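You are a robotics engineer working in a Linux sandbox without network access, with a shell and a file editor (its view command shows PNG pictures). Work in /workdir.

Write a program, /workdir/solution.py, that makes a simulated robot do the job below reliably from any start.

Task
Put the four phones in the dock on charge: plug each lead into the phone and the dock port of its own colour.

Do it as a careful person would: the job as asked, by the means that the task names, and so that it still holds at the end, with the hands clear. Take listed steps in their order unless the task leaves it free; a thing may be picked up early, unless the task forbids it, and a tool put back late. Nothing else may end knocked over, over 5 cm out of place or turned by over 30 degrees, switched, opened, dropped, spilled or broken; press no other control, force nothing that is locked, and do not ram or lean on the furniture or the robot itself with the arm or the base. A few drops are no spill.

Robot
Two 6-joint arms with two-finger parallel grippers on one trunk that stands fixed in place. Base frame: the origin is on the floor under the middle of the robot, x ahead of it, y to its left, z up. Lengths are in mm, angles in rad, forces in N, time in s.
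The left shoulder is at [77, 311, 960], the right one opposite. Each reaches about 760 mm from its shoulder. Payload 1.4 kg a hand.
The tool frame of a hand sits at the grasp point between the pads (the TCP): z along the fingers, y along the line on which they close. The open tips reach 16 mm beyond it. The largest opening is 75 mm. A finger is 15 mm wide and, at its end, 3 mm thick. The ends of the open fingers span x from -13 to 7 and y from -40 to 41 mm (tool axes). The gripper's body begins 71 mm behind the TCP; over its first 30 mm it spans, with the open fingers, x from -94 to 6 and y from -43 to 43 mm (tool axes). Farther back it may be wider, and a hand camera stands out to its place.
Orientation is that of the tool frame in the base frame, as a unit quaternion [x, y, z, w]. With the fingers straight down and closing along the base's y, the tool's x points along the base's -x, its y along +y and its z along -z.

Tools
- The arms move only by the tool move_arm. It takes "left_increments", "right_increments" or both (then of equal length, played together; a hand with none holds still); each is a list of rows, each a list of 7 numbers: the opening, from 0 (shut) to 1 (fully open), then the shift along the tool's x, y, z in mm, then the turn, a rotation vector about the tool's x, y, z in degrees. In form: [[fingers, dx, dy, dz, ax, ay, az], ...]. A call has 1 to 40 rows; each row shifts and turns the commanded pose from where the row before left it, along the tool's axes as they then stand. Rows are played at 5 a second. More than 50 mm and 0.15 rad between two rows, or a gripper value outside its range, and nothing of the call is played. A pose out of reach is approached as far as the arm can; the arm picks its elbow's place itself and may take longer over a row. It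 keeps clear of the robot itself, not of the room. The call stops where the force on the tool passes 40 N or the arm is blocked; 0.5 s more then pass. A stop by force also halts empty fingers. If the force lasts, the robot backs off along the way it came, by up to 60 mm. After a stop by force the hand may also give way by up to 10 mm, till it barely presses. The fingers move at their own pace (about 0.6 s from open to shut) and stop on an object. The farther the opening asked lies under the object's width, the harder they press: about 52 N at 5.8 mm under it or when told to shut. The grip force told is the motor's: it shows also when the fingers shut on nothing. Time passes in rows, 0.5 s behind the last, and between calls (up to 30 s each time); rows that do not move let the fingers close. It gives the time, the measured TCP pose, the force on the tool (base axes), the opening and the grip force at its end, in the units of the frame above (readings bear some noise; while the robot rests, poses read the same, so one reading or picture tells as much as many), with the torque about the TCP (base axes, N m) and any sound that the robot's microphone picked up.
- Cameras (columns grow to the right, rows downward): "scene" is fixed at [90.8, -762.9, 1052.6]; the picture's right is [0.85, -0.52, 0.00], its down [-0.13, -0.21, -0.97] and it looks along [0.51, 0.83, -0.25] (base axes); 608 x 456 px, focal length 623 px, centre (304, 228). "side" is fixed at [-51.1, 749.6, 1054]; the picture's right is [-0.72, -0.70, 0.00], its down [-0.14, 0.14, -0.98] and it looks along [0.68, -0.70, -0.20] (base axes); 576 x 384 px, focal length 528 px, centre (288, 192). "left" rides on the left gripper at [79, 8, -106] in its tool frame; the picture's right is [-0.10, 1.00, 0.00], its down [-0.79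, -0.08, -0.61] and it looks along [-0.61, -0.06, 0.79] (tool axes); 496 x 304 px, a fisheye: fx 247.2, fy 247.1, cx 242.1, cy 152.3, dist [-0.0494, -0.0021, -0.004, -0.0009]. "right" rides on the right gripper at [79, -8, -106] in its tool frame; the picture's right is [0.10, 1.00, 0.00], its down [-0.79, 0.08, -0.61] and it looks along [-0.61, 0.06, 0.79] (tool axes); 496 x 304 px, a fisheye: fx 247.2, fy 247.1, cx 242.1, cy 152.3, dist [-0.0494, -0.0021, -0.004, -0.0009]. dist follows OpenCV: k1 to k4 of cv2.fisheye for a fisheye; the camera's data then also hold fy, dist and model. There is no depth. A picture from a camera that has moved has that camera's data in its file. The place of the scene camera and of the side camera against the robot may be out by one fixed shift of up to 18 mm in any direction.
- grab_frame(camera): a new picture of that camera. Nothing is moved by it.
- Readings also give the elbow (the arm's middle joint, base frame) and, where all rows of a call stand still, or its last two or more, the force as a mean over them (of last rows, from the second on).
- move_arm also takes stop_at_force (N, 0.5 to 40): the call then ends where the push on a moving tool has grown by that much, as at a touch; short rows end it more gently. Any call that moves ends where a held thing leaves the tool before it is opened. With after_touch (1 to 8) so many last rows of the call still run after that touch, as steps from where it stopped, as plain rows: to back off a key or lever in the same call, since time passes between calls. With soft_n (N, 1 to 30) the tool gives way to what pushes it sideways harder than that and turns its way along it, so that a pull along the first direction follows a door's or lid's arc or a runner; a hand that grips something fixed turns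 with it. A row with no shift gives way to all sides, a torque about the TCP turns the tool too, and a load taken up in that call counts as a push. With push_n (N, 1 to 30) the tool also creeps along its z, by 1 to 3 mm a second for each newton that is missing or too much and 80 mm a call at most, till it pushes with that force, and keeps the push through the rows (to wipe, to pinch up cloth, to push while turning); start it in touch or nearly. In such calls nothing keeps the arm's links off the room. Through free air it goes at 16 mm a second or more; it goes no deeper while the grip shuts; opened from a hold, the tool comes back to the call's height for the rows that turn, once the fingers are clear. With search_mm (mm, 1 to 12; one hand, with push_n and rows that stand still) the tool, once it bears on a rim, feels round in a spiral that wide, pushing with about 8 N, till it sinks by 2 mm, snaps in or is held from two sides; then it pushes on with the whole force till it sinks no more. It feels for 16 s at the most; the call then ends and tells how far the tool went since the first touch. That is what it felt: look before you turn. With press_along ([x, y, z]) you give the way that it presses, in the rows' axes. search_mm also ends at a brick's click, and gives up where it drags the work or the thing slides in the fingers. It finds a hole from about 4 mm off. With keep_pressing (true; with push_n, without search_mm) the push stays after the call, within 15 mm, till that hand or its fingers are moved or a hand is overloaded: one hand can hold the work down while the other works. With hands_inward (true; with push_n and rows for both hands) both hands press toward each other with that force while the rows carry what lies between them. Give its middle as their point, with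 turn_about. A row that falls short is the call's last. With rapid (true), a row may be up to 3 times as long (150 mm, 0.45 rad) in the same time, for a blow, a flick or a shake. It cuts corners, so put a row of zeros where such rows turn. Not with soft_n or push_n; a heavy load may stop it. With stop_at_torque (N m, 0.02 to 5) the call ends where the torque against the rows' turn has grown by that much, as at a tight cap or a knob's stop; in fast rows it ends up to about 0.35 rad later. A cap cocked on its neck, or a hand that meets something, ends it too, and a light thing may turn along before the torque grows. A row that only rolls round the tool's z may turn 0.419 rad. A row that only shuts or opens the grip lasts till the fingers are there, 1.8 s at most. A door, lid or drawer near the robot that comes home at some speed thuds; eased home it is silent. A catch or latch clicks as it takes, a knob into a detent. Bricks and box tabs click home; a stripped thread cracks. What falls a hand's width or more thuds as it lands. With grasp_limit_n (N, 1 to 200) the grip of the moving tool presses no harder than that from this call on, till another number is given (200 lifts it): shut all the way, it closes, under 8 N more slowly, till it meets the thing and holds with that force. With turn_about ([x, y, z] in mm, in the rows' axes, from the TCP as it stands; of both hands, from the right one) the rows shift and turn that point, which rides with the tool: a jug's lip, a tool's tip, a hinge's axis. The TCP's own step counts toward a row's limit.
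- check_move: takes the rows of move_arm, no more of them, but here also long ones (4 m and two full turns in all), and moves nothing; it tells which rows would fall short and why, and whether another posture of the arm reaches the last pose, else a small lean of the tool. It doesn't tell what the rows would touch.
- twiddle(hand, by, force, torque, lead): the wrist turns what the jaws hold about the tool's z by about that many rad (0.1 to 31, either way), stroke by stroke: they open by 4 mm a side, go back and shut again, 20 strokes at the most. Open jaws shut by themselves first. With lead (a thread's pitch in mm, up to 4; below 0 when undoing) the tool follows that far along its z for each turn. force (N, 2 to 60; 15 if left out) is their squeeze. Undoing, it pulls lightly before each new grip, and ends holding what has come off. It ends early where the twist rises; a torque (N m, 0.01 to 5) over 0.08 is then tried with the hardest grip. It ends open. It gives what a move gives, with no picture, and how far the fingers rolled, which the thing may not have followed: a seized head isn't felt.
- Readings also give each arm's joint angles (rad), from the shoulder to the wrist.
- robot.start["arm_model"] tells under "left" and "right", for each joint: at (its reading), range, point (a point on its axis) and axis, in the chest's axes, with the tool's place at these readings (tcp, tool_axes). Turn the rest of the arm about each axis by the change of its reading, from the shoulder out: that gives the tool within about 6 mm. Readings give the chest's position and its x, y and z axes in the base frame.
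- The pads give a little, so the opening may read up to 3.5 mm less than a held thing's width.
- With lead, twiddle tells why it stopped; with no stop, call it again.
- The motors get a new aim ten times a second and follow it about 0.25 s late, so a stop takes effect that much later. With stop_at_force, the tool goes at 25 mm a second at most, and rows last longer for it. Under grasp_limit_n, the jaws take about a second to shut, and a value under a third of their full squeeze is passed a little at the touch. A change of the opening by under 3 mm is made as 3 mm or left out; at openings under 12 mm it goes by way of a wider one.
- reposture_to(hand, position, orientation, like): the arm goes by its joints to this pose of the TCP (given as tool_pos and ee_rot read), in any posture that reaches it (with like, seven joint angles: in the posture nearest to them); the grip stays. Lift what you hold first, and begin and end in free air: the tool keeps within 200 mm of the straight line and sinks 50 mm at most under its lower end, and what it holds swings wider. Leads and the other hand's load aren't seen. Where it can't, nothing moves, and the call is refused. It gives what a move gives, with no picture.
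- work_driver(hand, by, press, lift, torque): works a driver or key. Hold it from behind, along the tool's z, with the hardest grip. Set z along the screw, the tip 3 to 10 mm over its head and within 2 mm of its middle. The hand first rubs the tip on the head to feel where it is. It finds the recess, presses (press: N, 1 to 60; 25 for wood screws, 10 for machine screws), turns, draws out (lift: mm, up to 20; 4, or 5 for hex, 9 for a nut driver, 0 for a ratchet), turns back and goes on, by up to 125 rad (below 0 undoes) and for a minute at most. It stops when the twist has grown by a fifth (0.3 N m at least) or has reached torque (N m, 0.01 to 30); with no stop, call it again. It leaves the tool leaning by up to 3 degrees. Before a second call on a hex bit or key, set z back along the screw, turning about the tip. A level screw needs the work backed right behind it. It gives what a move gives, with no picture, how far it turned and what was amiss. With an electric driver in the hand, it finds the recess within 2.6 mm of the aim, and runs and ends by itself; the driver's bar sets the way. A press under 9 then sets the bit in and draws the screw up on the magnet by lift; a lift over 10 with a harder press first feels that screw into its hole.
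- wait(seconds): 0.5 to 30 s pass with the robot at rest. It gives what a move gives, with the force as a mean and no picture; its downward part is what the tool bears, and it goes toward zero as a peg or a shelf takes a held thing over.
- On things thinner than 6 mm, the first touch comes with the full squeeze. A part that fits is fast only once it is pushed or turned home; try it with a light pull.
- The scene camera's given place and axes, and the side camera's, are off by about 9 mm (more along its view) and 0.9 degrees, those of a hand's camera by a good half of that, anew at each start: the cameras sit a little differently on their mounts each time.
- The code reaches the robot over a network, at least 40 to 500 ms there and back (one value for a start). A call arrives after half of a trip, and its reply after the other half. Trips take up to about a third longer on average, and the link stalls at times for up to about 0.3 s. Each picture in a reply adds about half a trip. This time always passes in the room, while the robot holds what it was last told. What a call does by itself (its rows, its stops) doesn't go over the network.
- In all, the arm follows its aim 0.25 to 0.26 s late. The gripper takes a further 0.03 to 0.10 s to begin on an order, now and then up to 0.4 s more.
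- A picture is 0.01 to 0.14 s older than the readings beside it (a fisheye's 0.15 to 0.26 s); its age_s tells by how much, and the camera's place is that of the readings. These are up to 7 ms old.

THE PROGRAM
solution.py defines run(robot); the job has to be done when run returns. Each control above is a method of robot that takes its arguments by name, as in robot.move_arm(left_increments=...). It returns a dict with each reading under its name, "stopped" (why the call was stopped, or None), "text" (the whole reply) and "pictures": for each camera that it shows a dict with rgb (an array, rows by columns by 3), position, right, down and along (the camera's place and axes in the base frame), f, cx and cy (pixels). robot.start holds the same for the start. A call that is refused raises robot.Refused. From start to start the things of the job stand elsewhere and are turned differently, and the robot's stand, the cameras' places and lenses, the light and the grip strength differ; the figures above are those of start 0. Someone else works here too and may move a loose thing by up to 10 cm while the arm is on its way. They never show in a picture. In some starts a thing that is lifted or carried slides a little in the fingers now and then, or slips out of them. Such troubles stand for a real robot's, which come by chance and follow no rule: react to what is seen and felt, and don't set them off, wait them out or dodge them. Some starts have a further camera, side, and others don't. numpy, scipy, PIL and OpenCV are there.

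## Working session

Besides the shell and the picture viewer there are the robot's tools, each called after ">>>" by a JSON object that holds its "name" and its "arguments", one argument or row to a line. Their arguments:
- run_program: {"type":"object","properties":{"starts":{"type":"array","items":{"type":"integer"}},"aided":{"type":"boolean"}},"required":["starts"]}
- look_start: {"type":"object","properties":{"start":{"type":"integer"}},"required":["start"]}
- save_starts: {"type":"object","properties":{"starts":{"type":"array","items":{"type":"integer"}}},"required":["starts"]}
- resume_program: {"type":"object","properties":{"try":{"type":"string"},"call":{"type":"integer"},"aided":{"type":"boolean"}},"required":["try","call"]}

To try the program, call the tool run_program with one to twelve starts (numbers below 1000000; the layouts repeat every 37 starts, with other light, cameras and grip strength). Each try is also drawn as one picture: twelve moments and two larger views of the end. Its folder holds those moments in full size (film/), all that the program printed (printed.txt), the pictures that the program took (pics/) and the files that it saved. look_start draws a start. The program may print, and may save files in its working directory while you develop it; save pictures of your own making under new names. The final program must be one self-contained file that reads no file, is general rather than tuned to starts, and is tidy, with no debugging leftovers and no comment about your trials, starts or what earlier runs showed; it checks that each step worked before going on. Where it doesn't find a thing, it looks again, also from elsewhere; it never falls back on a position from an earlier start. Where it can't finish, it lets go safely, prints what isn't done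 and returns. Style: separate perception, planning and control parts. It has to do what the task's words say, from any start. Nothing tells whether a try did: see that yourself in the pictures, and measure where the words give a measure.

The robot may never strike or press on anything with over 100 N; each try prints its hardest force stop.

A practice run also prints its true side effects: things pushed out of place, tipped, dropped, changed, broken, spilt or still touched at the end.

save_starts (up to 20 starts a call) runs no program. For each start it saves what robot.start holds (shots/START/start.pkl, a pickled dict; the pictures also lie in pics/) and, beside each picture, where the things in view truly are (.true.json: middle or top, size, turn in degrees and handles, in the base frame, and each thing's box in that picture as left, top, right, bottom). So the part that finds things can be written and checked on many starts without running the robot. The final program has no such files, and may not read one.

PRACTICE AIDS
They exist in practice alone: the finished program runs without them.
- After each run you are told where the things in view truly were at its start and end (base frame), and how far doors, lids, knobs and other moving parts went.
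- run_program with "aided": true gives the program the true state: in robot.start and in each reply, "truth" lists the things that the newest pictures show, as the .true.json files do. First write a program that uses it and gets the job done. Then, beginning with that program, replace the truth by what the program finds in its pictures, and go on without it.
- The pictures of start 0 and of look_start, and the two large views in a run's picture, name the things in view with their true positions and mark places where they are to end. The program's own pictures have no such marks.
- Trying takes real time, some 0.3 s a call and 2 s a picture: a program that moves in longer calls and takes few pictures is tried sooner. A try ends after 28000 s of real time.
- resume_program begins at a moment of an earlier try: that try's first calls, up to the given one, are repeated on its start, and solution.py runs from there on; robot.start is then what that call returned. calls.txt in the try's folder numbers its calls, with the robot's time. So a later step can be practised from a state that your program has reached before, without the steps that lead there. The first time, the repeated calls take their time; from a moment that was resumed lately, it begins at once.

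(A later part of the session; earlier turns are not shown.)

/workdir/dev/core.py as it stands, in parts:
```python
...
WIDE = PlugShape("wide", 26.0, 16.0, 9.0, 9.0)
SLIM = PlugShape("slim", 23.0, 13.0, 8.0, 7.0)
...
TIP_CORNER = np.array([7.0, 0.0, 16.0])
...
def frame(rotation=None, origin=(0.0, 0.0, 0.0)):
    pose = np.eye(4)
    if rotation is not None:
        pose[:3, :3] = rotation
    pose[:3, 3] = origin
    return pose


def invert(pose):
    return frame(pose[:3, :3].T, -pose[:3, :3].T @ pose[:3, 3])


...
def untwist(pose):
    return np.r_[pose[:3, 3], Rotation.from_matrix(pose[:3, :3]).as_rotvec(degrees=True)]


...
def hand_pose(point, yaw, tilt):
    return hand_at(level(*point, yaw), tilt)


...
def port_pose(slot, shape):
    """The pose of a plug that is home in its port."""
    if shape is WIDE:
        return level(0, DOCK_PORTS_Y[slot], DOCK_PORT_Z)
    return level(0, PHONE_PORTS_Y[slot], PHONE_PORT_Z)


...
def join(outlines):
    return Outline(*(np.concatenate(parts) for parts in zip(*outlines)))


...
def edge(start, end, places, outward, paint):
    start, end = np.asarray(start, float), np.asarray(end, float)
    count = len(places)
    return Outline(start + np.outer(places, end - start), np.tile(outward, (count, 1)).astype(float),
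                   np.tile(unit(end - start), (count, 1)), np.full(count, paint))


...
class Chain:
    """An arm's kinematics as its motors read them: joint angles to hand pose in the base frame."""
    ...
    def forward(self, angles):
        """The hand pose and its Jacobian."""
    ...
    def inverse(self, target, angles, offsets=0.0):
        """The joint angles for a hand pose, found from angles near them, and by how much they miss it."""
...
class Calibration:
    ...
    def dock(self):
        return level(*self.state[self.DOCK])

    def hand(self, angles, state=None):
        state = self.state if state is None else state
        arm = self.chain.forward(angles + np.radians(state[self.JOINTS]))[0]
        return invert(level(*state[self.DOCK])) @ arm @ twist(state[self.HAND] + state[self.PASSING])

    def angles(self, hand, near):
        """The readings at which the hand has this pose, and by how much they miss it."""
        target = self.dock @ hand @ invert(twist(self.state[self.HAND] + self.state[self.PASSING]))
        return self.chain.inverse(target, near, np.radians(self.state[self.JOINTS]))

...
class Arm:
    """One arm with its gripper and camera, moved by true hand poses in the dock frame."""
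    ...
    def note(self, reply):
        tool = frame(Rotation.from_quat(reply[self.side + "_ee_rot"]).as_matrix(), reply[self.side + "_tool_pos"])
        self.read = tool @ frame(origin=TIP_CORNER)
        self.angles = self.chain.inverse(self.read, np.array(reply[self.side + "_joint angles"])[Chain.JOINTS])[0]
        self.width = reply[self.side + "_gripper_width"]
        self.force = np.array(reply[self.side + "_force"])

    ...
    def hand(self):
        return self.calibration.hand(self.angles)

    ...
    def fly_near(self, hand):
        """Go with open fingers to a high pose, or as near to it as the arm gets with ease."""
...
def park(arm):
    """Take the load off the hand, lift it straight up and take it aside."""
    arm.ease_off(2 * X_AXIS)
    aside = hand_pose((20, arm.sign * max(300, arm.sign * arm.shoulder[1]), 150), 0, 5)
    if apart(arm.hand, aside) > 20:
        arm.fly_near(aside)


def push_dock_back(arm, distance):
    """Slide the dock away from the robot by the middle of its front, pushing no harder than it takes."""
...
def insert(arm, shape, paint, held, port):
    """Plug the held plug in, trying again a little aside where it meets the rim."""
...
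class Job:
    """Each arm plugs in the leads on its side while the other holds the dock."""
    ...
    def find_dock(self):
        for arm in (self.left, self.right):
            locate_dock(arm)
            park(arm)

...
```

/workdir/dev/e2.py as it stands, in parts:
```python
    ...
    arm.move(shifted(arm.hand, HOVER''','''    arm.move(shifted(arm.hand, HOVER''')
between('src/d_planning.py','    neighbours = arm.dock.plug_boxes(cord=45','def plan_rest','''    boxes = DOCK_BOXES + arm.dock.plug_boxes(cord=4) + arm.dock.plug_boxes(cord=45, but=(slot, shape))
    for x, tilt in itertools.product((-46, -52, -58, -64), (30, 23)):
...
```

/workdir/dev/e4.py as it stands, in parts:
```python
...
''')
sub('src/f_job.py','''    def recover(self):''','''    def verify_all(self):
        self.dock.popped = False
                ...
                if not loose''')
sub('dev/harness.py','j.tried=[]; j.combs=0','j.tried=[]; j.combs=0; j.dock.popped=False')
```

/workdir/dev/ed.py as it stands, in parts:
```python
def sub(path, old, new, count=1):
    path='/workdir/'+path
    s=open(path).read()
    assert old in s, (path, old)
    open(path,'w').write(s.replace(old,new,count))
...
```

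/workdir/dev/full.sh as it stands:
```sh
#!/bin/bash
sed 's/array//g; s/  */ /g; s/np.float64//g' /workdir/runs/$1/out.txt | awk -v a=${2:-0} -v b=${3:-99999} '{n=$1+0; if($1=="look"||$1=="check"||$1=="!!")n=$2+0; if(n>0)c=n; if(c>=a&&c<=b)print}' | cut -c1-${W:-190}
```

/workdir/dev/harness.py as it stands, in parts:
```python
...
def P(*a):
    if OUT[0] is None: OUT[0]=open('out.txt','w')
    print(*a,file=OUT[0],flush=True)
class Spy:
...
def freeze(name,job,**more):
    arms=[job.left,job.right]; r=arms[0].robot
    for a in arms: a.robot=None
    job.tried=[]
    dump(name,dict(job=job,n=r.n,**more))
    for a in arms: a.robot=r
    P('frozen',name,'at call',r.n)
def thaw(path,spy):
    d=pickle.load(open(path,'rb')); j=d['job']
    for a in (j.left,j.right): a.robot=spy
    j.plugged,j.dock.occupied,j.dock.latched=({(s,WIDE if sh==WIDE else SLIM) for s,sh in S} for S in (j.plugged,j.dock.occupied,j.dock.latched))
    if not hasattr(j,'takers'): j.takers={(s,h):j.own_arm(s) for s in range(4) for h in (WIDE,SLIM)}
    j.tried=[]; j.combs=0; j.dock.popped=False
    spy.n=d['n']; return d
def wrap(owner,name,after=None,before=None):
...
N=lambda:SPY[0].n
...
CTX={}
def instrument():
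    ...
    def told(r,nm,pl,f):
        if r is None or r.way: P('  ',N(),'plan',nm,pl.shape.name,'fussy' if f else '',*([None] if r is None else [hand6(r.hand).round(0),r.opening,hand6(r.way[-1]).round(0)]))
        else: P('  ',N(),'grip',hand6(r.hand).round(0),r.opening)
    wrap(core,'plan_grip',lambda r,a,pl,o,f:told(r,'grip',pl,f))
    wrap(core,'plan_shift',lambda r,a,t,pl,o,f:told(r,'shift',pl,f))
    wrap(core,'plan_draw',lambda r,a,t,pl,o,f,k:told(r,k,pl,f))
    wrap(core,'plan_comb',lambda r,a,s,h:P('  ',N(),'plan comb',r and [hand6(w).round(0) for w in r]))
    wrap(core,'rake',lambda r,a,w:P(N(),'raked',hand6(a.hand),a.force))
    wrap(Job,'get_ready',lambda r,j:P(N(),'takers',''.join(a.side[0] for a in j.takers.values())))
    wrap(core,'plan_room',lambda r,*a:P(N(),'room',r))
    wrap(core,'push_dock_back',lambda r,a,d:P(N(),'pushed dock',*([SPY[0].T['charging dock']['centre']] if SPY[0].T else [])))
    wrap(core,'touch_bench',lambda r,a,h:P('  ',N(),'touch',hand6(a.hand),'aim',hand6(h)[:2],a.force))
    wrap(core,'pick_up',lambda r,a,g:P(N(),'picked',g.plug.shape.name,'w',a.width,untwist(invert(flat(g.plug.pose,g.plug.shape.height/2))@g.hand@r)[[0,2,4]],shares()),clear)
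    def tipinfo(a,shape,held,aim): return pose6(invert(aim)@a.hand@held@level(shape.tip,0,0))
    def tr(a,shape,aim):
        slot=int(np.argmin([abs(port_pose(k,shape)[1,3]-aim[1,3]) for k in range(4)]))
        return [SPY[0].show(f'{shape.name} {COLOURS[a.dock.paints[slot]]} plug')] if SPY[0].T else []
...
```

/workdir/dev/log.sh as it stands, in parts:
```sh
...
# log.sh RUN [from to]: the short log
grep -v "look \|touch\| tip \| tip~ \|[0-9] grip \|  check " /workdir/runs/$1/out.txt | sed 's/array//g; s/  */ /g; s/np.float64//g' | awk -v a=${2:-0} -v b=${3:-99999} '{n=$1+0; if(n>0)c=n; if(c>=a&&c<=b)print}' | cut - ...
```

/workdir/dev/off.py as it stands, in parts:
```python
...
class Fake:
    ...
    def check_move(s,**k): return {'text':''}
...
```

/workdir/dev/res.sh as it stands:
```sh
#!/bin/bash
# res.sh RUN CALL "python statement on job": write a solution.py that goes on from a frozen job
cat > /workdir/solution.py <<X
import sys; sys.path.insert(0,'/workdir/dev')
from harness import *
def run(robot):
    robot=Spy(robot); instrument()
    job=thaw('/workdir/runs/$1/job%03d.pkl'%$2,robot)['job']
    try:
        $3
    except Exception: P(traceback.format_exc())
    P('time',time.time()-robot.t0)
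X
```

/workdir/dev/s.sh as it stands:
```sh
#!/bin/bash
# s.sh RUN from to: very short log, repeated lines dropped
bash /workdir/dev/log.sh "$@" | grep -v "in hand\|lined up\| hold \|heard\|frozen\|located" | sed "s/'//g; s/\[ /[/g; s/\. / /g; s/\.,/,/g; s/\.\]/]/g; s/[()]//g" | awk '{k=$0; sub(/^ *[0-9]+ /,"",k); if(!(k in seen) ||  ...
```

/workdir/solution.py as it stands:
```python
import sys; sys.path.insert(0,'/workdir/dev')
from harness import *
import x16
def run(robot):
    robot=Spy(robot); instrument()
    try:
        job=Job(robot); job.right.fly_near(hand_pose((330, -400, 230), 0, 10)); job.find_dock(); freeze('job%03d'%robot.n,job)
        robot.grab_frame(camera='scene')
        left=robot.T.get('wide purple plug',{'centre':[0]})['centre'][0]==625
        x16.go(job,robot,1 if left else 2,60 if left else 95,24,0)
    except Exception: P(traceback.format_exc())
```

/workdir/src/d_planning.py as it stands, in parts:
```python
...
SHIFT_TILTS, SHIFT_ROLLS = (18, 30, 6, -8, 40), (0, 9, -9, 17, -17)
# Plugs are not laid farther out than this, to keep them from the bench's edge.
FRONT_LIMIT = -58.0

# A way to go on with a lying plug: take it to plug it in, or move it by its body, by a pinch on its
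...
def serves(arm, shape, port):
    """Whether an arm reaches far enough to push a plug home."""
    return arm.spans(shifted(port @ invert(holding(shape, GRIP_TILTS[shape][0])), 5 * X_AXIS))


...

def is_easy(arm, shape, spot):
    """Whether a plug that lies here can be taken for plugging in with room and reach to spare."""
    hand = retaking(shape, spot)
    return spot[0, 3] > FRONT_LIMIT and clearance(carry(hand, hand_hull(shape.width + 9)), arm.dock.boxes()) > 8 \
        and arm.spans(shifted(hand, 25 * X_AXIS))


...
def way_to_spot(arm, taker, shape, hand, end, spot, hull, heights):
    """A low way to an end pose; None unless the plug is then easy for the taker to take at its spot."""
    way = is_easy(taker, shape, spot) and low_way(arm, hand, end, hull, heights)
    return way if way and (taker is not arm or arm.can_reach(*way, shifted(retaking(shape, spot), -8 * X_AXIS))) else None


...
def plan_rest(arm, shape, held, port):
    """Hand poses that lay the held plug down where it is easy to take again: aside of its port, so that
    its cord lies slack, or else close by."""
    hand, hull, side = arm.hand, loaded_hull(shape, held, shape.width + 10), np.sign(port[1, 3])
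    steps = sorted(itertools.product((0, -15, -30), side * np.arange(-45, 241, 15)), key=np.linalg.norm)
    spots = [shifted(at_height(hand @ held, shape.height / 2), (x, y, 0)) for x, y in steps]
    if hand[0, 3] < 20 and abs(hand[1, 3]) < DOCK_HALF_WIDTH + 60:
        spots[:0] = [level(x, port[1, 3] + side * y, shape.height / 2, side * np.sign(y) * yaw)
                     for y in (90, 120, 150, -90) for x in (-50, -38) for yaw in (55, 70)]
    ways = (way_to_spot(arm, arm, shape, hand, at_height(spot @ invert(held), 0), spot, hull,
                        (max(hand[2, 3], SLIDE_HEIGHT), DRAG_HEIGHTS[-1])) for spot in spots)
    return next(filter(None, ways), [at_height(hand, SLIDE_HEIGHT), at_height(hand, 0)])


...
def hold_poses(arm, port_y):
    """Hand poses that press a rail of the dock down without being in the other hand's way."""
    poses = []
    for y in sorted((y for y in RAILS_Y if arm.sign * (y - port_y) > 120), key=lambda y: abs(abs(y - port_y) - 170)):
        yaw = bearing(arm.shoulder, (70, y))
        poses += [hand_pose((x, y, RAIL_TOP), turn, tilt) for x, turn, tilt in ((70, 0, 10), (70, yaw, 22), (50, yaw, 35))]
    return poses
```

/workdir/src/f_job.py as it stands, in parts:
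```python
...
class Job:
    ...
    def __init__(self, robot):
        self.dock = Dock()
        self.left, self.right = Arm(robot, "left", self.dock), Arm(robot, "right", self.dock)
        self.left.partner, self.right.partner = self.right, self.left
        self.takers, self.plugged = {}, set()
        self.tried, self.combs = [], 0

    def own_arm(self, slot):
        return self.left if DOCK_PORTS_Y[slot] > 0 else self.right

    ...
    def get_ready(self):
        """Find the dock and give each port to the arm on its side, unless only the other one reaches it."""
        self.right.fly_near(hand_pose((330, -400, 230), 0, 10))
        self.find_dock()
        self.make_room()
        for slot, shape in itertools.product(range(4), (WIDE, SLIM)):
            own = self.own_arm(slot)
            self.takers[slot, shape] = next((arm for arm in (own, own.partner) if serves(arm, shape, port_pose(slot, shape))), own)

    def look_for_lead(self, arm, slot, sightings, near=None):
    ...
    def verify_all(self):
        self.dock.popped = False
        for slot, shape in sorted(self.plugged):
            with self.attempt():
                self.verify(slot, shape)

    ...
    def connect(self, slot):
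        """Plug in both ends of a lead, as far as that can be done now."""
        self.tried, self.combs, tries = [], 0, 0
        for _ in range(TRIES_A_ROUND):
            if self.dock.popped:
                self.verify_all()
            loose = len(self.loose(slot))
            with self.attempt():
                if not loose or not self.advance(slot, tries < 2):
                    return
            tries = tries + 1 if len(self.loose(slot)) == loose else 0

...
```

View /workdir/v/a.png

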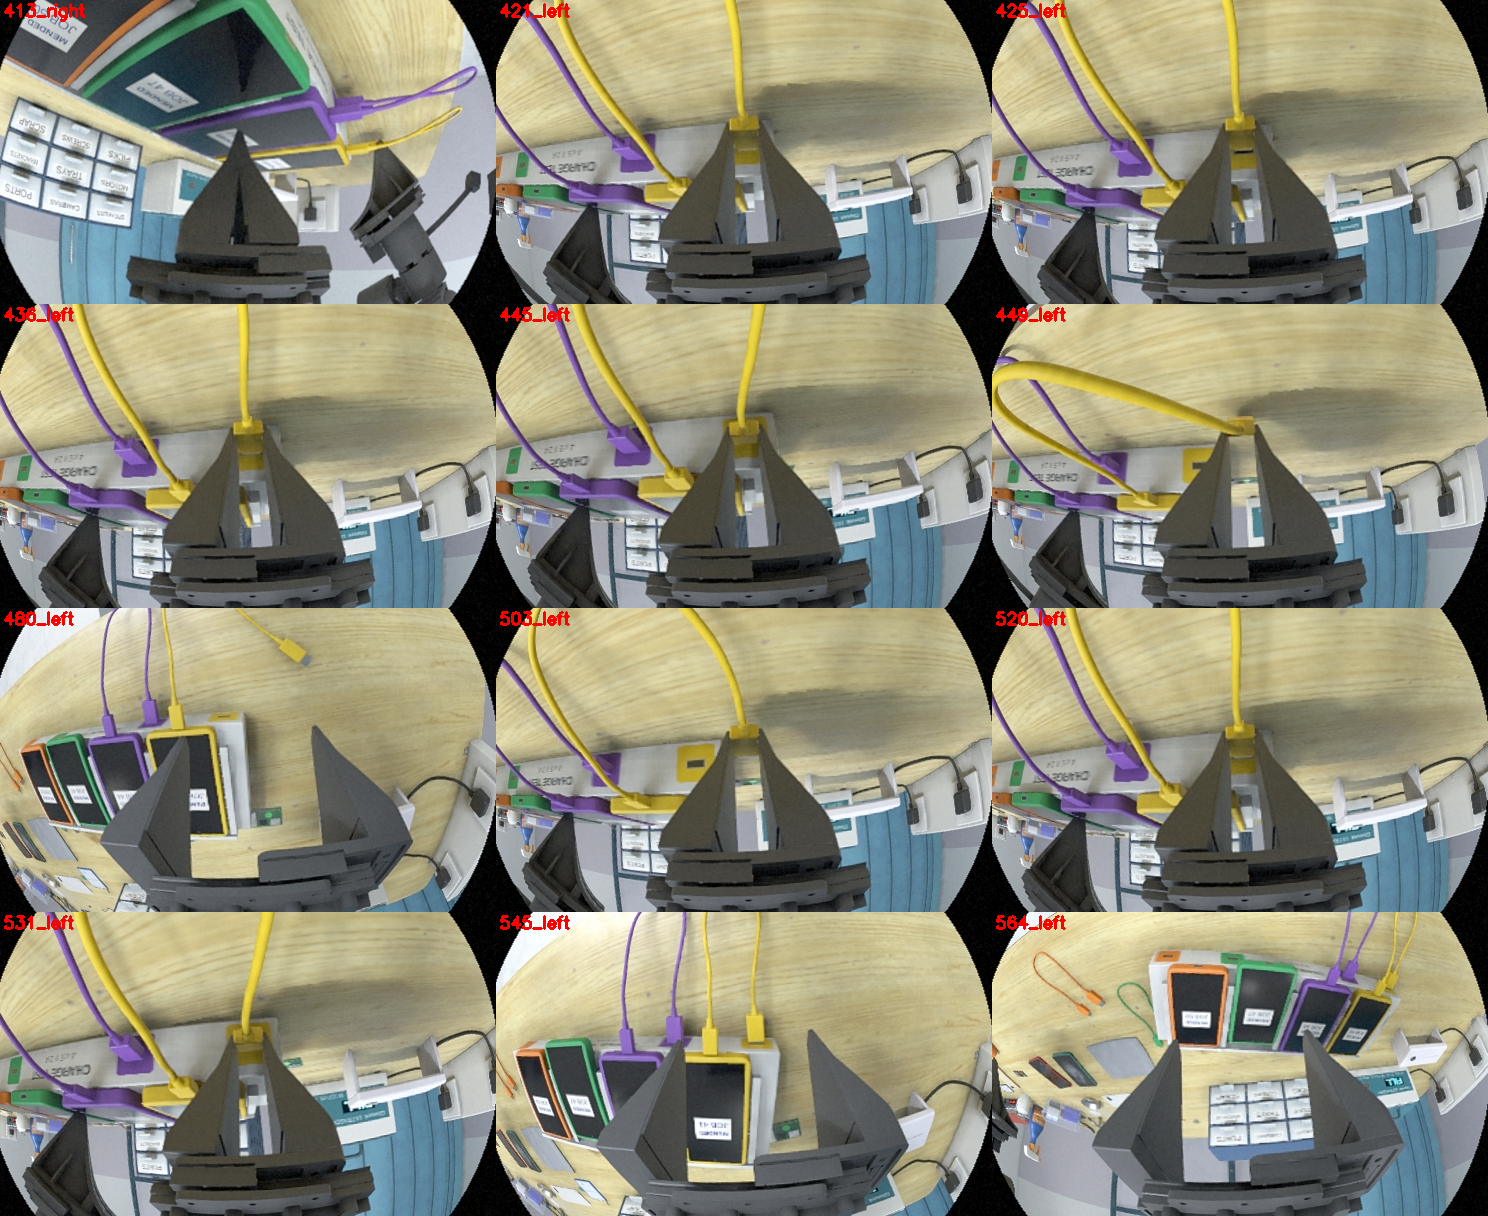

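```bash
cd /workdir/dev; cat ed.py; cat > p1.py <<'E'
from ed import *
sub('src/d_planning.py','''# Plugs are not laid farther out than this, to keep them from the bench's edge.
FRONT_LIMIT = -58.0
''','''# The bench's edge runs straight across before the robot; things are set down no farther than this before the dock's middle.
BENCH_MARGIN = 78.0
''')
sub('src/d_planning.py','''def is_easy(arm, shape, spot):''','''def is_over_bench(arm, hand):
    return (arm.calibration.dock[:3, :3] @ hand[:3, 3])[0] > -BENCH_MARGIN


def is_easy(arm, shape, spot):''')
sub('src/d_planning.py',"return spot[0, 3] > FRONT_LIMIT and clearance","return is_over_bench(arm, hand) and clearance")
sub('src/d_planning.py',"way = is_easy(taker, shape, spot) and low_way","way = is_over_bench(arm, end) and is_easy(taker, shape, spot) and low_way")
sub('src/d_planning.py',"for x in (-50, -38) for yaw in (55, 70)]","for x in (-50, -38, -20, 0) for yaw in (55, 70)]")
sub('src/d_planning.py',"((70, 0, 10), (70, yaw, 22), (50, yaw, 35))]","((70, 0, 10), (70, yaw, 22), (50, yaw, 35), (40, yaw, 45))]")
sub('src/f_job.py','''        self.takers, self.plugged = {}, set()
''','''        self.takers = {(slot, shape): self.own_arm(slot) for slot in range(4) for shape in (WIDE, SLIM)}
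        self.plugged = set()
''')
sub('src/f_job.py','''        """Find the dock and give each port to the arm on its side, unless only the other one reaches it."""
        self.right''','''        self.right''')
sub('src/f_job.py','''        for slot, shape in itertools.product(range(4), (WIDE, SLIM)):
            own = self.own_arm(slot)
            self.takers[slot, shape] = next((arm for arm in (own, own.partner) if serves(arm, shape, port_pose(slot, shape))), own)
''','''
    def share_out_ports(self):
        """A port that is out of its arm's reach goes to the other arm."""
        for (slot, shape), arm in self.takers.items():
            port = port_pose(slot, shape)
            if not serves(arm, shape, port) and serves(arm.partner, shape, port):
                self.takers[slot, shape] = arm.partner
''')
sub('src/f_job.py','''            if self.dock.popped:
                self.verify_all()
            loose =''','''            self.share_out_ports()
            if self.dock.popped:
                self.verify_all()
            loose =''')
sub('dev/harness.py',"wrap(Job,'get_ready',lambda r,j:P(N(),'takers',''.join(a.side[0] for a in j.takers.values())))",
"""def tk(r,j):
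        t=''.join(a.side[0] for a in j.takers.values())
        if t!=CTX.get('tk'): P(N(),'takers',t)
        CTX['tk']=t
    wrap(Job,'share_out_ports',tk)""")
sub('dev/harness.py',"    j.tried=[]; j.combs=0;","    j.takers={(s,WIDE if h==WIDE else SLIM):a for (s,h),a in j.takers.items()}\n    j.tried=[]; j.combs=0;")
E
python p1.py; bash build.sh; ls ../runs/041_start51 | grep job; W=150 bash s.sh 041_start51 40 560
```

```text
def sub(path, old, new, count=1):
    path='/workdir/'+path
    s=open(path).read()
    assert old in s, (path, old)
    open(path,'w').write(s.replace(old,new,count))
def between(path, a, b, new):
    path='/workdir/'+path
    s=open(path).read(); i=s.index(a); j=s.index(b,i) if b else len(s)
    open(path,'w').write(s[:i]+new+s[j:])
job1150.pkl
job203.pkl
job333.pkl
job660.pkl
66 room 20
 !! 82 stopped in row 2 left hand: the force on the tool passed its limit at 40 N the readings are from after the stop; the commanded pose is now 
82 TROUBLE in push_dock_back the left arm was held up
-- recover
148 room 10
163 pushed dock [450.0, 145.0, 748.0]
203 takers llllrrrr
== connect 1 t 146
 206 plugs purple [wide, [113, 333, 4, 8], 0.96, 314, slim, [119, 291, 4, 7], 0.93, 314]
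 209 plugs purple [slim, [119, 290, 3, 7], 0.89, 168, wide, [114, 333, 3, 7], 0.87, 173]
219 picked slim w 11.8 [-0.1 -0.9 -0.3] 1.0, 1.0
 221 carry [[117, 291, 22], [117, 291, 22], [-36, 250, 22], [-36, 41, 22], [-21, 41, 22], [-21, 41, 33]]
 251 pushed True [-5.7 1.6 8.1] [-13, 41, 51], 0, 90
263 seated slim purple -0.1 1.0, 1.0 {wide: [-26, 222, 4], 51, 90, slim: [-13, 41, 51], 0, 90}
 266 plugs purple [wide, [-18, 232, 4, 52], 0.94, 295]
 269 plugs purple [wide, [-16, 233, 4, 51], 0.94, 173]
279 picked wide w 14.8 [1 -1.1 0.2] 1.0, 1.0
 280 carry [[-15, 231, 22], [-23, 123, 22], [-23, 123, 22]]
 321 pushed True [-8.6 0.7 16.9] [-15, 82, 24], 0, 85
333 seated wide purple -0.1 1.0, 1.0 {wide: [-15, 82, 23], 0, 86, slim: [-14, 41, 51], 0, 90}
== connect 0 t 312
 336 plugs yellow [slim, [44, 384, 3, 24], 0.62, 299, wide, [24, 419, 4, 23], 0.63, 305]
 339 plugs yellow [slim, [46, 385, 2, 20], 0.74, 171, wide, [25, 421, 3, 20], 0.84, 171]
348 picked slim w 11.8 [-0.1 -0.9 -0.2] 0.88, 0.91
 349 carry [[43, 384, 22], [43, 384, 22], [-51, 250, 22], [-51, 123, 22], [-21, 123, 22], [-21, 123, 33]]
 379 pushed True [-6 0.6 9.4] [-14, 121, 51], 0, 90
391 seated slim yellow -1.2 0.73, 0.94 {wide: [-58, 306, 4], 61, 90, slim: [-14, 121, 51], 0, 90}
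 394 plugs yellow [wide, [-53, 321, 4, 64], 0.77, 295]
 397 plugs yellow [wide, [-52, 321, 3, 61], 0.89, 172]
405 picked wide w 14.8 [-0.2 -1 0.1] 1.0, 1.0
 406 carry [[-53, 319, 22], [-23, 205, 22], [-23, 205, 22]]
 444 pushed False [-0.9 0 0.1] [-44, 157, 17], 4, 63
447 TROUBLE in examine_plug the plug does not show between the fingers
458 put down [-62.5 236.2 0 55 -30.1 -0.1]
 475 plugs yellow [wide, [-62, 253, 4, 53], 0.84, 275]
 478 plugs yellow [wide, [-59, 254, 2, 52], 0.85, 174]
488 picked wide w 14.8 [-0.6 -1 0.1] 1.0, 1.0
 489 carry [[-58, 251, 22], [-23, 205, 22], [-23, 205, 22]]
 530 pushed True [-4.3 1 12.6] [-21, 161, 29], 5, 71
543 TROUBLE in sight_dock the dock is not where it was
551 seated wide yellow None 0.1, 0.3 {wide: [-23, 161, 4], -6, 90, slim: [-14, 121, 51], 1, 91}
 554 plugs yellow [wide, [-10, 160, 4, -8], 0.9, 281]
 557 plugs yellow [wide, [-7, 159, 3, -7], 0.82, 176]
 557 plan grip wide None
```

```bash
cd /workdir/dev; W=200 bash full.sh 041_start51 64 84; sed -n '70,84p' ../runs/041_start51/calls.txt | cut -c1-200; cat > x17.py <<'E'
from harness import *
def verbose():
    press=Arm.press
    def press2(a,hand,force,point=(0,0,0)):
        q0=a.angles.copy(); goal=a.calibration.angles(hand,a.angles)[0]
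        press(a,hand,force,point)
        r=a.robot.last; rep=np.array(r[a.side+'_joint angles'])[Chain.JOINTS]
        aim=a.chain.inverse(a.command,a.angles)[0]
        J=a.chain.forward(a.angles)[1]
        felt=J.T@np.r_[a.force,1000*np.array(r[a.side+'_ft_torque'])+np.cross(a.read[:3,:3]@-TIP_CORNER,a.force)]
        with np.printoptions(precision=1):
            P('PRESS',a.side,N(),'F',force,'felt',a.force,'\n   goal-q0',1000*(goal-q0),'q-q0',1000*(a.angles-q0),'rep-q',1000*(rep-a.angles),'lag',1000*a.braced[1],
              '\n   K(aim-q-lag)',Chain.STIFFNESS*(aim-a.angles-a.braced[1])/1000,'felt tq',-felt/1000,'q',a.angles)
    Arm.press=press2
E
bash res.sh 041_start51 333 "import x17; x17.verbose(); job.connect(0)"
```

```text
66 room 20
 !! 82 stopped in row 2 (left hand): the force on the tool passed its limit at 40 N (the readings are from after the stop); the commanded pose is now the measured one []
82 TROUBLE in push_dock_back the left arm was held up
-- recover
70 68.1 s move_arm
71 70.2 s move_arm
72 72.3 s move_arm
73 74.1 s move_arm
74 75.8 s move_arm
75 77.3 s move_arm
76 78.6 s move_arm
77 80.1 s move_arm
78 81.4 s move_arm
79 82.7 s move_arm
80 83.9 s move_arm
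81 85.2 s move_arm
82 86.2 s move_arm
83 88.7 s move_arm
84 88.9 s check_move
```

>>> {"name": "resume_program", "arguments": {
  "try": "041_start51",
  "call": 333,
  "aided": true
}}

```text
start 51: the program ran to its end; ended at 626 s after 123 calls; force stops 1, the hardest at 40 N; side effects: none; picture: runs/048_start51/film.png
truly, at the start (base frame, mm): yellow lead middle [356.0, 498.0, 722.0]; wide yellow plug middle [419.0, 560.0, 724.0], turned -59.0 degrees; slim yellow plug middle [440.0, 524.0, 724.0], turned -59.0 degrees; purple lead middle [415.0, 446.0, 722.0]; wide purple plug middle [499.0, 472.0, 724.0], turned -86.0 degrees; slim purple plug middle [502.0, 431.0, 724.0], turned -86.0 degrees; green lead middle [463.0, -69.0, 722.0]; wide green plug middle [545.0, -31.0, 724.0], turned -86.0 degrees; slim green plug middle [548.0, -73.0, 724.0], turned -86.0 degrees; orange lead middle [350.0, -202.0, 722.0]; wide orange plug middle [418.0, -146.0, 724.0], turned -64.0 degrees; slim orange plug middle [437.0, -183.0, 724.0], turned -64.0 degrees; yellow phone middle [427.0, 268.0, 771.0], turned -91.0 degrees; purple phone middle [425.0, 186.0, 771.0], turned -91.0 degrees; charging dock middle [427.0, 145.0, 748.0], turned -91.0 degrees; curing lamp key middle [595.0, 440.0, 784.0], slid to -0.0 (shut 0.0, open 2.0)
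truly, at the end (base frame, mm): yellow lead middle [294.0, 303.0, 747.0]; wide yellow plug middle [380.0, 316.0, 743.0], turned -94.0 degrees; slim yellow plug middle [377.0, 274.0, 771.0], turned -94.0 degrees; purple lead middle [288.0, 223.0, 745.0]; wide purple plug middle [374.0, 235.0, 742.0], turned -95.0 degrees; slim purple plug middle [371.0, 194.0, 771.0], turned -94.0 degrees; green lead middle [465.0, -72.0, 722.0]; wide green plug middle [547.0, -33.0, 724.0], turned -78.0 degrees; slim green plug middle [548.0, -73.0, 724.0], turned -86.0 degrees; orange lead middle [350.0, -202.0, 722.0]; wide orange plug middle [418.0, -146.0, 724.0], turned -64.0 degrees; slim orange plug middle [437.0, -183.0, 724.0], turned -64.0 degrees; yellow phone middle [459.0, 268.0, 771.0], turned -94.0 degrees; purple phone middle [453.0, 188.0, 771.0], turned -94.0 degrees; charging dock middle [453.0, 146.0, 748.0], turned -94.0 degrees; green circuit board middle [575.0, 330.0, 721.0], turned 85.0 degrees
truly, parts that move: curing lamp key slides from 0 (shut) to 2 (open) mm: -0 at the start, -0 to -0 on the way, -0 at the end
```

```bash
cd /workdir/dev; grep -v "look \|touch\|  check " ../runs/048_start51/out.txt | sed 's/array//g; s/  */ /g; s/np.float64//g' | cut -c1-210 | awk '/picked wide/{f=1} f' | head -60
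```

```text
412 picked wide w 14.6 [ 1.3 -0.9 -0.2] (0.74, 0.77)
 413 carry [([-55., 320., 22.]), ([-23., 205., 22.]), ([-23., 205., 22.])]
PRESS right 418 F [0. 0. 0.] felt [-2.3 -2.7 2.5] 
 goal-q0 [ 1.1 26.1 16.6 -45.2 6.8 1.4] q-q0 [ 1.8 29.5 3.5 -28.8 8. 0.1] rep-q [-0.3 0.5 -0.4 1.1 -2.6 -0. ] lag [ 0.3 2.9 -5.8 6. -1.1 -4.1] 
 K(aim-q-lag) [-0.2 -1. 3.9 -0.2 -0. 0. ] felt tq [-0.1 0.8 -0.3 -0.6 0. -0. ] q [0.9 1. 1.2 0.3 1.6 0.1]
PRESS right 419 F [ -0. -0. -11.5] felt [ 0.4 0.4 14. ] 
 goal-q0 [ -0.7 -3.1 12.6 -15.9 -1.4 1.1] q-q0 [ -0.1 0.4 16. -10.7 1.7 0.3] rep-q [-0.3 0.1 -0.4 -0.3 -0.3 -0.3] lag [ 0.3 2.9 -5.8 6. -1.1 -4.1] 
 K(aim-q-lag) [-0.2 5.4 2.9 1.2 -0.1 -0. ] felt tq [ 0. 7.9 4.9 1.6 -0. 0. ] q [0.9 1. 1.3 0.3 1.6 0.1]
PRESS right 420 F [ -0. -0. -23.] felt [-1.5 -0.3 25.7] 
 goal-q0 [ -0.7 3.1 -0.6 -14.6 -3.2 0.8] q-q0 [-1.3 13.8 -1.6 15.9 -3.2 -5. ] rep-q [-1. -0.7 1.2 -0.1 -1.1 1.7] lag [ 0.3 2.9 -5.8 6. -1.1 -4.1] 
 K(aim-q-lag) [ 0.2 9.6 8.2 2.1 -0. 0. ] felt tq [-0.6 13.9 8.2 2.4 0.1 -0.1] q [0.9 1. 1.3 0.3 1.6 0.1]
420 hold [ 45.4 -7.8 41.9 54. -32.7 -0.3] [-1.5 -0.3 25.7]
 421 in hand [-0.2 -0.5 0. ] (([-36., 205., 22.]), 1, 93)
 428 lined up [-1.9 -0.1 -0.2 -0.2 -0.2 0.1] (107, 0.86) [1. 0.3 0.6] (([-27., 164., 22.]), 0, 90)
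 429 tip~ [-0.6 -0.3 0.2] F [-0.4 0.5 -1.2]
 430 tip~ [0.9 0.4 0. ] F [-1.6 0.1 0.4]
 432 tip~ [ 1.3 -0.1 -0.1] F [-3.4 0. 4.2]
PRESS left 433 F [6. 0. 0.] felt [-3.8 0. -2.9] 
 goal-q0 [ 0.3 2.1 -1.7 -3.2 -0.1 -4.7] q-q0 [ 1. 0.6 -4.3 -6.3 -3.3 -2. ] rep-q [ 0.3 0.3 1.2 -2.3 0. 1.5] lag [ 16.8 15.5 -55.6 93.6 21.7 -8.5] 
 K(aim-q-lag) [ 0.1 -0.9 -2. -1.4 -0.1 -0. ] felt tq [ 0.1 -1.6 -2.4 -1.2 -0.1 0. ] q [-0.1 0.3 2.6 -0.3 1.5 -0.1]
 434 tip [ 3.3 -0.3 -0.3 -0.1 -0.4 -0.1] F [-3.8 0. -2.9] (([-22., 163., 22.]), 1, 90)
PRESS left 435 F [10.4 0. -0.8] felt [-7.5 1. -7.1] 
 goal-q0 [ 2.3 2.1 -13.9 18.6 4.3 1.4] q-q0 [ 4. -0.2 -17.2 25.2 5.1 4.4] rep-q [-0.7 0.4 0.5 -3.5 -0.1 2.1] lag [ 16.8 15.5 -55.6 93.6 21.7 -8.5] 
 K(aim-q-lag) [-0.1 -1.3 -3.6 -2.5 -0.2 -0. ] felt tq [ 0.4 -3.7 -5. -2.5 -0.3 0. ] q [-0.1 0.3 2.6 -0.3 1.5 -0.1]
 436 tip [ 3.3 -0. -0.1 0.2 0.1 0. ] F [-7.5 1. -7.1] (([-22., 163., 22.]), 1, 89)
PRESS left 437 F [14. 0. -4.2] felt [-10.4 0.5 -6.2] 
 goal-q0 [-0.5 3. -4.3 -0.5 -2.3 -3.3] q-q0 [ 0.8 0.5 -9.5 15.4 -0.5 2.8] rep-q [-1.5 2. 0. 0.1 0.4 -0.7] lag [ 16.8 15.5 -55.6 93.6 21.7 -8.5] 
 K(aim-q-lag) [ 0.2 -0.9 -3.9 -3.1 -0.3 -0.1] felt tq [ 0.3 -4. -6.1 -3.1 -0.2 -0. ] q [-0.1 0.3 2.6 -0.3 1.5 -0.1]
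 438 tip [ 2.7 0.3 0.1 0.4 0.6 -0.1] F [-10.4 0.5 -6.2] (([-22., 163., 23.]), 1, 89)
PRESS left 439 F [16.6 0. -7. ] felt [-9.1 0.5 -4.8] 
 goal-q0 [ -0. 3.5 4.4 -17.5 -3.2 -5.4] q-q0 [ 0.8 4.1 1.4 -13.8 -0.2 1.1] rep-q [-0.3 1.9 -0.4 -1.1 -1.3 0.2] lag [ 16.8 15.5 -55.6 93.6 21.7 -8.5] 
 K(aim-q-lag) [ 0.4 -1.5 -5.2 -3.3 -0.3 -0.1] felt tq [ 0.3 -3.6 -5.4 -2.8 -0.3 0. ] q [-0.1 0.3 2.6 -0.3 1.5 -0.1]
 440 tip [ 4.7 -0.1 -0. 0.3 0.1 -0.1] F [-9.1 0.5 -4.8] (([-20., 163., 22.]), 1, 89)
PRESS left 441 F [21.3 0. -9. ] felt [-9.3 1.6 -6.6] 
 goal-q0 [-0.5 3.2 -4.3 -0.7 -2.1 -5. ] q-q0 [ 1.4 3.1 -9.6 4. -0. -0.7] rep-q [ 0.4 -0.2 -0.8 1.8 -1.3 0.9] lag [ 16.8 15.5 -55.6 93.6 21.7 -8.5] 
 K(aim-q-lag) [ 0.3 -1.7 -6.2 -4.1 -0.4 -0. ] felt tq [ 0.7 -4.2 -5.9 -3.1 -0.5 0. ] q [-0.1 0.3 2.6 -0.3 1.5 -0.1]
 442 tip [ 6.2 -0.3 -0.1 0.2 0.2 -0.1] F [-9.3 1.6 -6.6] (([-19., 163., 22.]), 1, 89)
 443 heard: snap
PRESS left 443 F [ 26.9 0. -10. ] felt [-14.2 1. -13.9] 
 goal-q0 [-0.8 2.9 -3.5 -2.1 -1.9 -4.8] q-q0 [ -0.4 2.3 -8.5 -23. -1.2 5. ] rep-q [ 0.8 1.6 0.7 -1.2 -0.1 0.9] lag [ 16.8 15.5 -55.6 93.6 21.7 -8.5] 
 K(aim-q-lag) [ 0.9 -2.4 -8.6 -5. -0.5 -0.1] felt tq [ 0.5 -7.4 -9.7 -5. -0.4 0. ] q [-0.1 0.3 2.6 -0.3 1.5 -0.1]
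 444 pushed True [-7.3 0.2 15.2] (([-13., 164., 25.]), 0, 81)
456 seated wide yellow 0.8 (0.75, 1.0) {'wide': (([-13., 164., 23.]), 0, 86), 'slim': (([-13., 122., 51.]), 0, 90)}
time 128.81315207481384
```

```bash
cd /workdir/dev; cat > ../solution.py <<'E'
import sys; sys.path.insert(0,'/workdir/dev')
from harness import *
import x17
def lag(a): return 1000*(a.chain.inverse(a.command,a.angles)[0]-a.angles), untwist(invert(a.read)@a.command)
def run(robot):
    robot=Spy(robot); instrument(); x17.verbose()
    job=Job(robot); a=job.left
    try:
        job.right.fly_near(hand_pose((330, -400, 230), 0, 10))
        job.find_dock(); freeze('job%03d'%robot.n,job)
        P('lag',*lag(a))
        try: push_dock_back(a,20)
        except Trouble: P(robot.last['text']); park(a)
        P('lag',*lag(a))
        P(robot.check_move(left_increments=[[1,0,0,-5,0,0,0]])['text'])
        tool=a.read@frame(origin=-TIP_CORNER)
        r=robot.reposture_to(hand='left',position=tool[:3,3].tolist(),orientation=Rotation.from_matrix(tool[:3,:3]).as_quat().tolist(),like=robot.last['left_joint angles'])
        P(r['text']); a.command=a.read; a.note(r)
        P('lag',*lag(a))
        a.fly_near(hand_pose((-30,100,150),0,5)); P('lag',*lag(a))
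        a.fly_near(hand_pose((-30,200,100),0,30)); P('lag',*lag(a))
    except Exception: P(traceback.format_exc())
E
```

```text
(no output)
```

>>> {"name": "run_program", "arguments": {
  "starts": [51],
  "aided": true
}}

```text
start 51: the program ran to its end; ended at 92 s after 64 calls; force stops 1, the hardest at 40 N; side effects: none; picture: runs/049_start51/film.png
truly, at the start (base frame, mm): yellow lead middle [356.0, 498.0, 722.0]; wide yellow plug middle [419.0, 560.0, 724.0], turned -59.0 degrees; slim yellow plug middle [440.0, 524.0, 724.0], turned -59.0 degrees; purple lead middle [415.0, 446.0, 722.0]; wide purple plug middle [499.0, 472.0, 724.0], turned -86.0 degrees; slim purple plug middle [502.0, 431.0, 724.0], turned -86.0 degrees; green lead middle [463.0, -69.0, 722.0]; wide green plug middle [545.0, -31.0, 724.0], turned -86.0 degrees; slim green plug middle [548.0, -73.0, 724.0], turned -86.0 degrees; orange lead middle [350.0, -202.0, 722.0]; wide orange plug middle [418.0, -146.0, 724.0], turned -64.0 degrees; slim orange plug middle [437.0, -183.0, 724.0], turned -64.0 degrees; yellow phone middle [427.0, 268.0, 771.0], turned -91.0 degrees; purple phone middle [425.0, 186.0, 771.0], turned -91.0 degrees; charging dock middle [427.0, 145.0, 748.0], turned -91.0 degrees; curing lamp key middle [595.0, 440.0, 784.0], slid to -0.0 (shut 0.0, open 2.0)
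truly, at the end (base frame, mm): yellow lead middle [356.0, 498.0, 722.0]; wide yellow plug middle [419.0, 560.0, 724.0], turned -59.0 degrees; slim yellow plug middle [440.0, 524.0, 724.0], turned -59.0 degrees; purple lead middle [415.0, 446.0, 722.0]; wide purple plug middle [499.0, 472.0, 724.0], turned -86.0 degrees; slim purple plug middle [502.0, 431.0, 724.0], turned -86.0 degrees; green lead middle [464.0, -71.0, 722.0]; wide green plug middle [547.0, -32.0, 724.0], turned -80.0 degrees; slim green plug middle [548.0, -73.0, 724.0], turned -86.0 degrees; orange lead middle [350.0, -202.0, 722.0]; wide orange plug middle [418.0, -146.0, 724.0], turned -64.0 degrees; slim orange plug middle [437.0, -183.0, 724.0], turned -64.0 degrees; yellow phone middle [433.0, 266.0, 771.0], turned -89.0 degrees; purple phone middle [434.0, 184.0, 771.0], turned -90.0 degrees; charging dock middle [439.0, 144.0, 748.0], turned -90.0 degrees; green circuit board middle [575.0, 330.0, 721.0], turned 85.0 degrees
truly, parts that move: curing lamp key slides from 0 (shut) to 2 (open) mm: -0 at the start, -0 to -0 on the way, -0 at the end
```

```bash
cd /workdir/dev; grep -v "look \|touch\|  check " ../runs/049_start51/out.txt | sed 's/array//g; s/  */ /g; s/np.float64//g' | cut -c1-250 | grep -v "^right_\|^chest"
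```

```text
20 located left [351.6 150.4 714.2 -1.1 -0.1 0.5 0.6 -0.3 0.3 -1.4] [-3.3 0.2 0.7]
40 located right [352. 145.1 718. -2.6 -0.7 0.4 0.5 0.8 -0.9 -2.9] [ 3.3 -2.6 -7.5]
frozen job042 at call 42
lag [-0.4 2.6 -4.2 3.3 1.3 4.7] [-0.1 0.2 -0.1 -0. 0.1 -0.3]
PRESS left 47 F [6. 0. 0.] felt [-15.5 1.9 16.1] 
 goal-q0 [-20.6 26.1 -42.5 13.5 -5.6 -13.2] q-q0 [-17.3 18.1 -49.4 41.4 -5.2 -2.3] rep-q [-0.8 -0.8 0.8 -1.4 -1.6 -0.9] lag [ 0.8 1.9 -3.4 4.3 3.4 7.4] 
 K(aim-q-lag) [-1.8 1.3 -0.3 -1.7 0.5 -0.1] felt tq [-1.8 2.4 -2.6 -1.8 0.5 -0. ] q [ 0.6 0.4 2.4 -0.1 1.8 0.5]
PRESS left 48 F [ 8. 0. 10.9] felt [-17.3 1.9 8. ] 
 goal-q0 [ -3.2 8.1 7. -28.1 -0.3 -10.9] q-q0 [-0. -2. -4.6 2.8 2.6 0.9] rep-q [ 1.3 0.2 1.4 -2.2 0.8 -0.8] lag [ 0.8 1.9 -3.4 4.3 3.4 7.4] 
 K(aim-q-lag) [-2.1 -1.7 -2. -3. 0.9 -0.1] felt tq [-2.2 -0.4 -5. -2.8 1. 0. ] q [ 0.6 0.4 2.4 -0.1 1.8 0.5]
PRESS left 49 F [10. 0. 16.] felt [-18. 1.1 -0.8] 
 goal-q0 [ -3.2 10.1 11.6 -31. -2.9 -11.9] q-q0 [-0.8 -2.9 2. -5.7 1.5 0. ] rep-q [ 0. 1.1 -2.6 1.5 -0.7 -0.8] lag [ 0.8 1.9 -3.4 4.3 3.4 7.4] 
 K(aim-q-lag) [-2.2 -2.8 -4.4 -3.7 1.1 -0.1] felt tq [-2.5 -3.2 -7.1 -3.6 1.3 0.1] q [ 0.6 0.4 2.4 -0.1 1.8 0.5]
PRESS left 50 F [12. 0. 16.] felt [-22.8 1.6 1.3] 
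 goal-q0 [ -4. 14.8 6.6 -24.5 -5.1 -13.5] q-q0 [-2.6 2.1 -9.2 13.5 -2.1 0.8] rep-q [ 0.6 1. -0.4 -1. 1.4 -1.7] lag [ 0.8 1.9 -3.4 4.3 3.4 7.4] 
 K(aim-q-lag) [-2.2 -3.3 -3.4 -4.3 1.3 -0.1] felt tq [-3.1 -3.4 -8.5 -4.4 1.6 0. ] q [ 0.6 0.4 2.4 -0.1 1.8 0.5]
PRESS left 51 F [14. 0. 16.] felt [-18.7 -1.6 -0.4] 
 goal-q0 [ -2.5 14. 13.7 -37.4 -3.4 -15.3] q-q0 [ -5. -0.5 3.8 -18.3 -0.2 -2.8] rep-q [ 0.6 1.5 -0.2 1.3 -0.4 0.1] lag [ 0.8 1.9 -3.4 4.3 3.4 7.4] 
 K(aim-q-lag) [-1.4 -3.1 -6. -4.5 1.5 -0.1] felt tq [-3.4 -3.2 -6.9 -3.7 1.8 -0. ] q [ 0.6 0.4 2.4 -0.1 1.8 0.5]
PRESS left 52 F [14. 0. 16.] felt [-24.8 2. 4.6] 
 goal-q0 [ -3. 20.8 -0.7 -16.1 -5.6 -17.7] q-q0 [ -1.8 3.5 -12.3 18. -1. 1.7] rep-q [-0.6 1. 0.1 1.3 -0.4 -1.6] lag [ 0.8 1.9 -3.4 4.3 3.4 7.4] 
 K(aim-q-lag) [-2.4 -2.3 -5.5 -4.7 1.5 -0.1] felt tq [-3.2 -2.6 -8.5 -4.5 1.5 0. ] q [ 0.6 0.4 2.4 -0.1 1.8 0.5]
 !! 53 stopped in row 3 (left hand): the force on the tool passed its limit at 40 N (the readings are from after the stop); the commanded pose is now the measured one []
clock: 75.5
left_tool_pos: [344.2, 142.9, 764.1]
left_ee_rot: [-0.01, 0.969, -0.012, 0.246]
left_force: [1.2, -1.2, -1.6]
left_ft_torque: [0.0, 0.1, 0.0]
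left_gripper_width: 0.0
left_grasp_force: 0.0
left_joint angles: [0.56, 0.365, 0.0, 2.421, -0.086, 1.812, 0.527]
left_elbow: [156.9, 238.9, 1206.9]
left joints allow a turn about the tool's z of: [2.793, -1.571]
stops so far: 1, the hardest at 40 N
stopped in row 3 (left hand): the force on the tool passed its limit at 40 N (the readings are from after the stop); the commanded pose is now the measured one
lag [ 13. 49.8 -66.4 65.7 24.2 -1.3] [-0.5 0.1 0.3 -0.1 3.1 0.7]
every row is in reach
clock: 84.9
left_tool_pos: [384.0, 447.3, 886.0]
left_ee_rot: [-0.009, 0.997, -0.002, 0.077]
left_force: [-2.1, -0.6, -0.2]
left_ft_torque: [0.02, -0.04, 0.01]
left_gripper_width: 74.8
left_grasp_force: 0.1
left_joint angles: [-0.41, 0.393, 0.0, 1.712, 0.895, 1.506, -0.387]
left_elbow: [170.9, 348.0, 1204.1]
stops so far: 1, the hardest at 40 N
lag [-1.1 -0.2 1.5 -1.3 -0.1 -1.1] [0.3 0.3 0.2 0. 0. 0. ]
lag [ 1. 3.4 -5.3 5.9 -0.5 -0.8] [ 0. -0.3 -0.4 -0. 0.2 0.1]
lag [-3.5 -0.3 1.8 -2. -6. -8.4] [ 0.2 0.3 0.1 0.2 -0.1 0.3]
```

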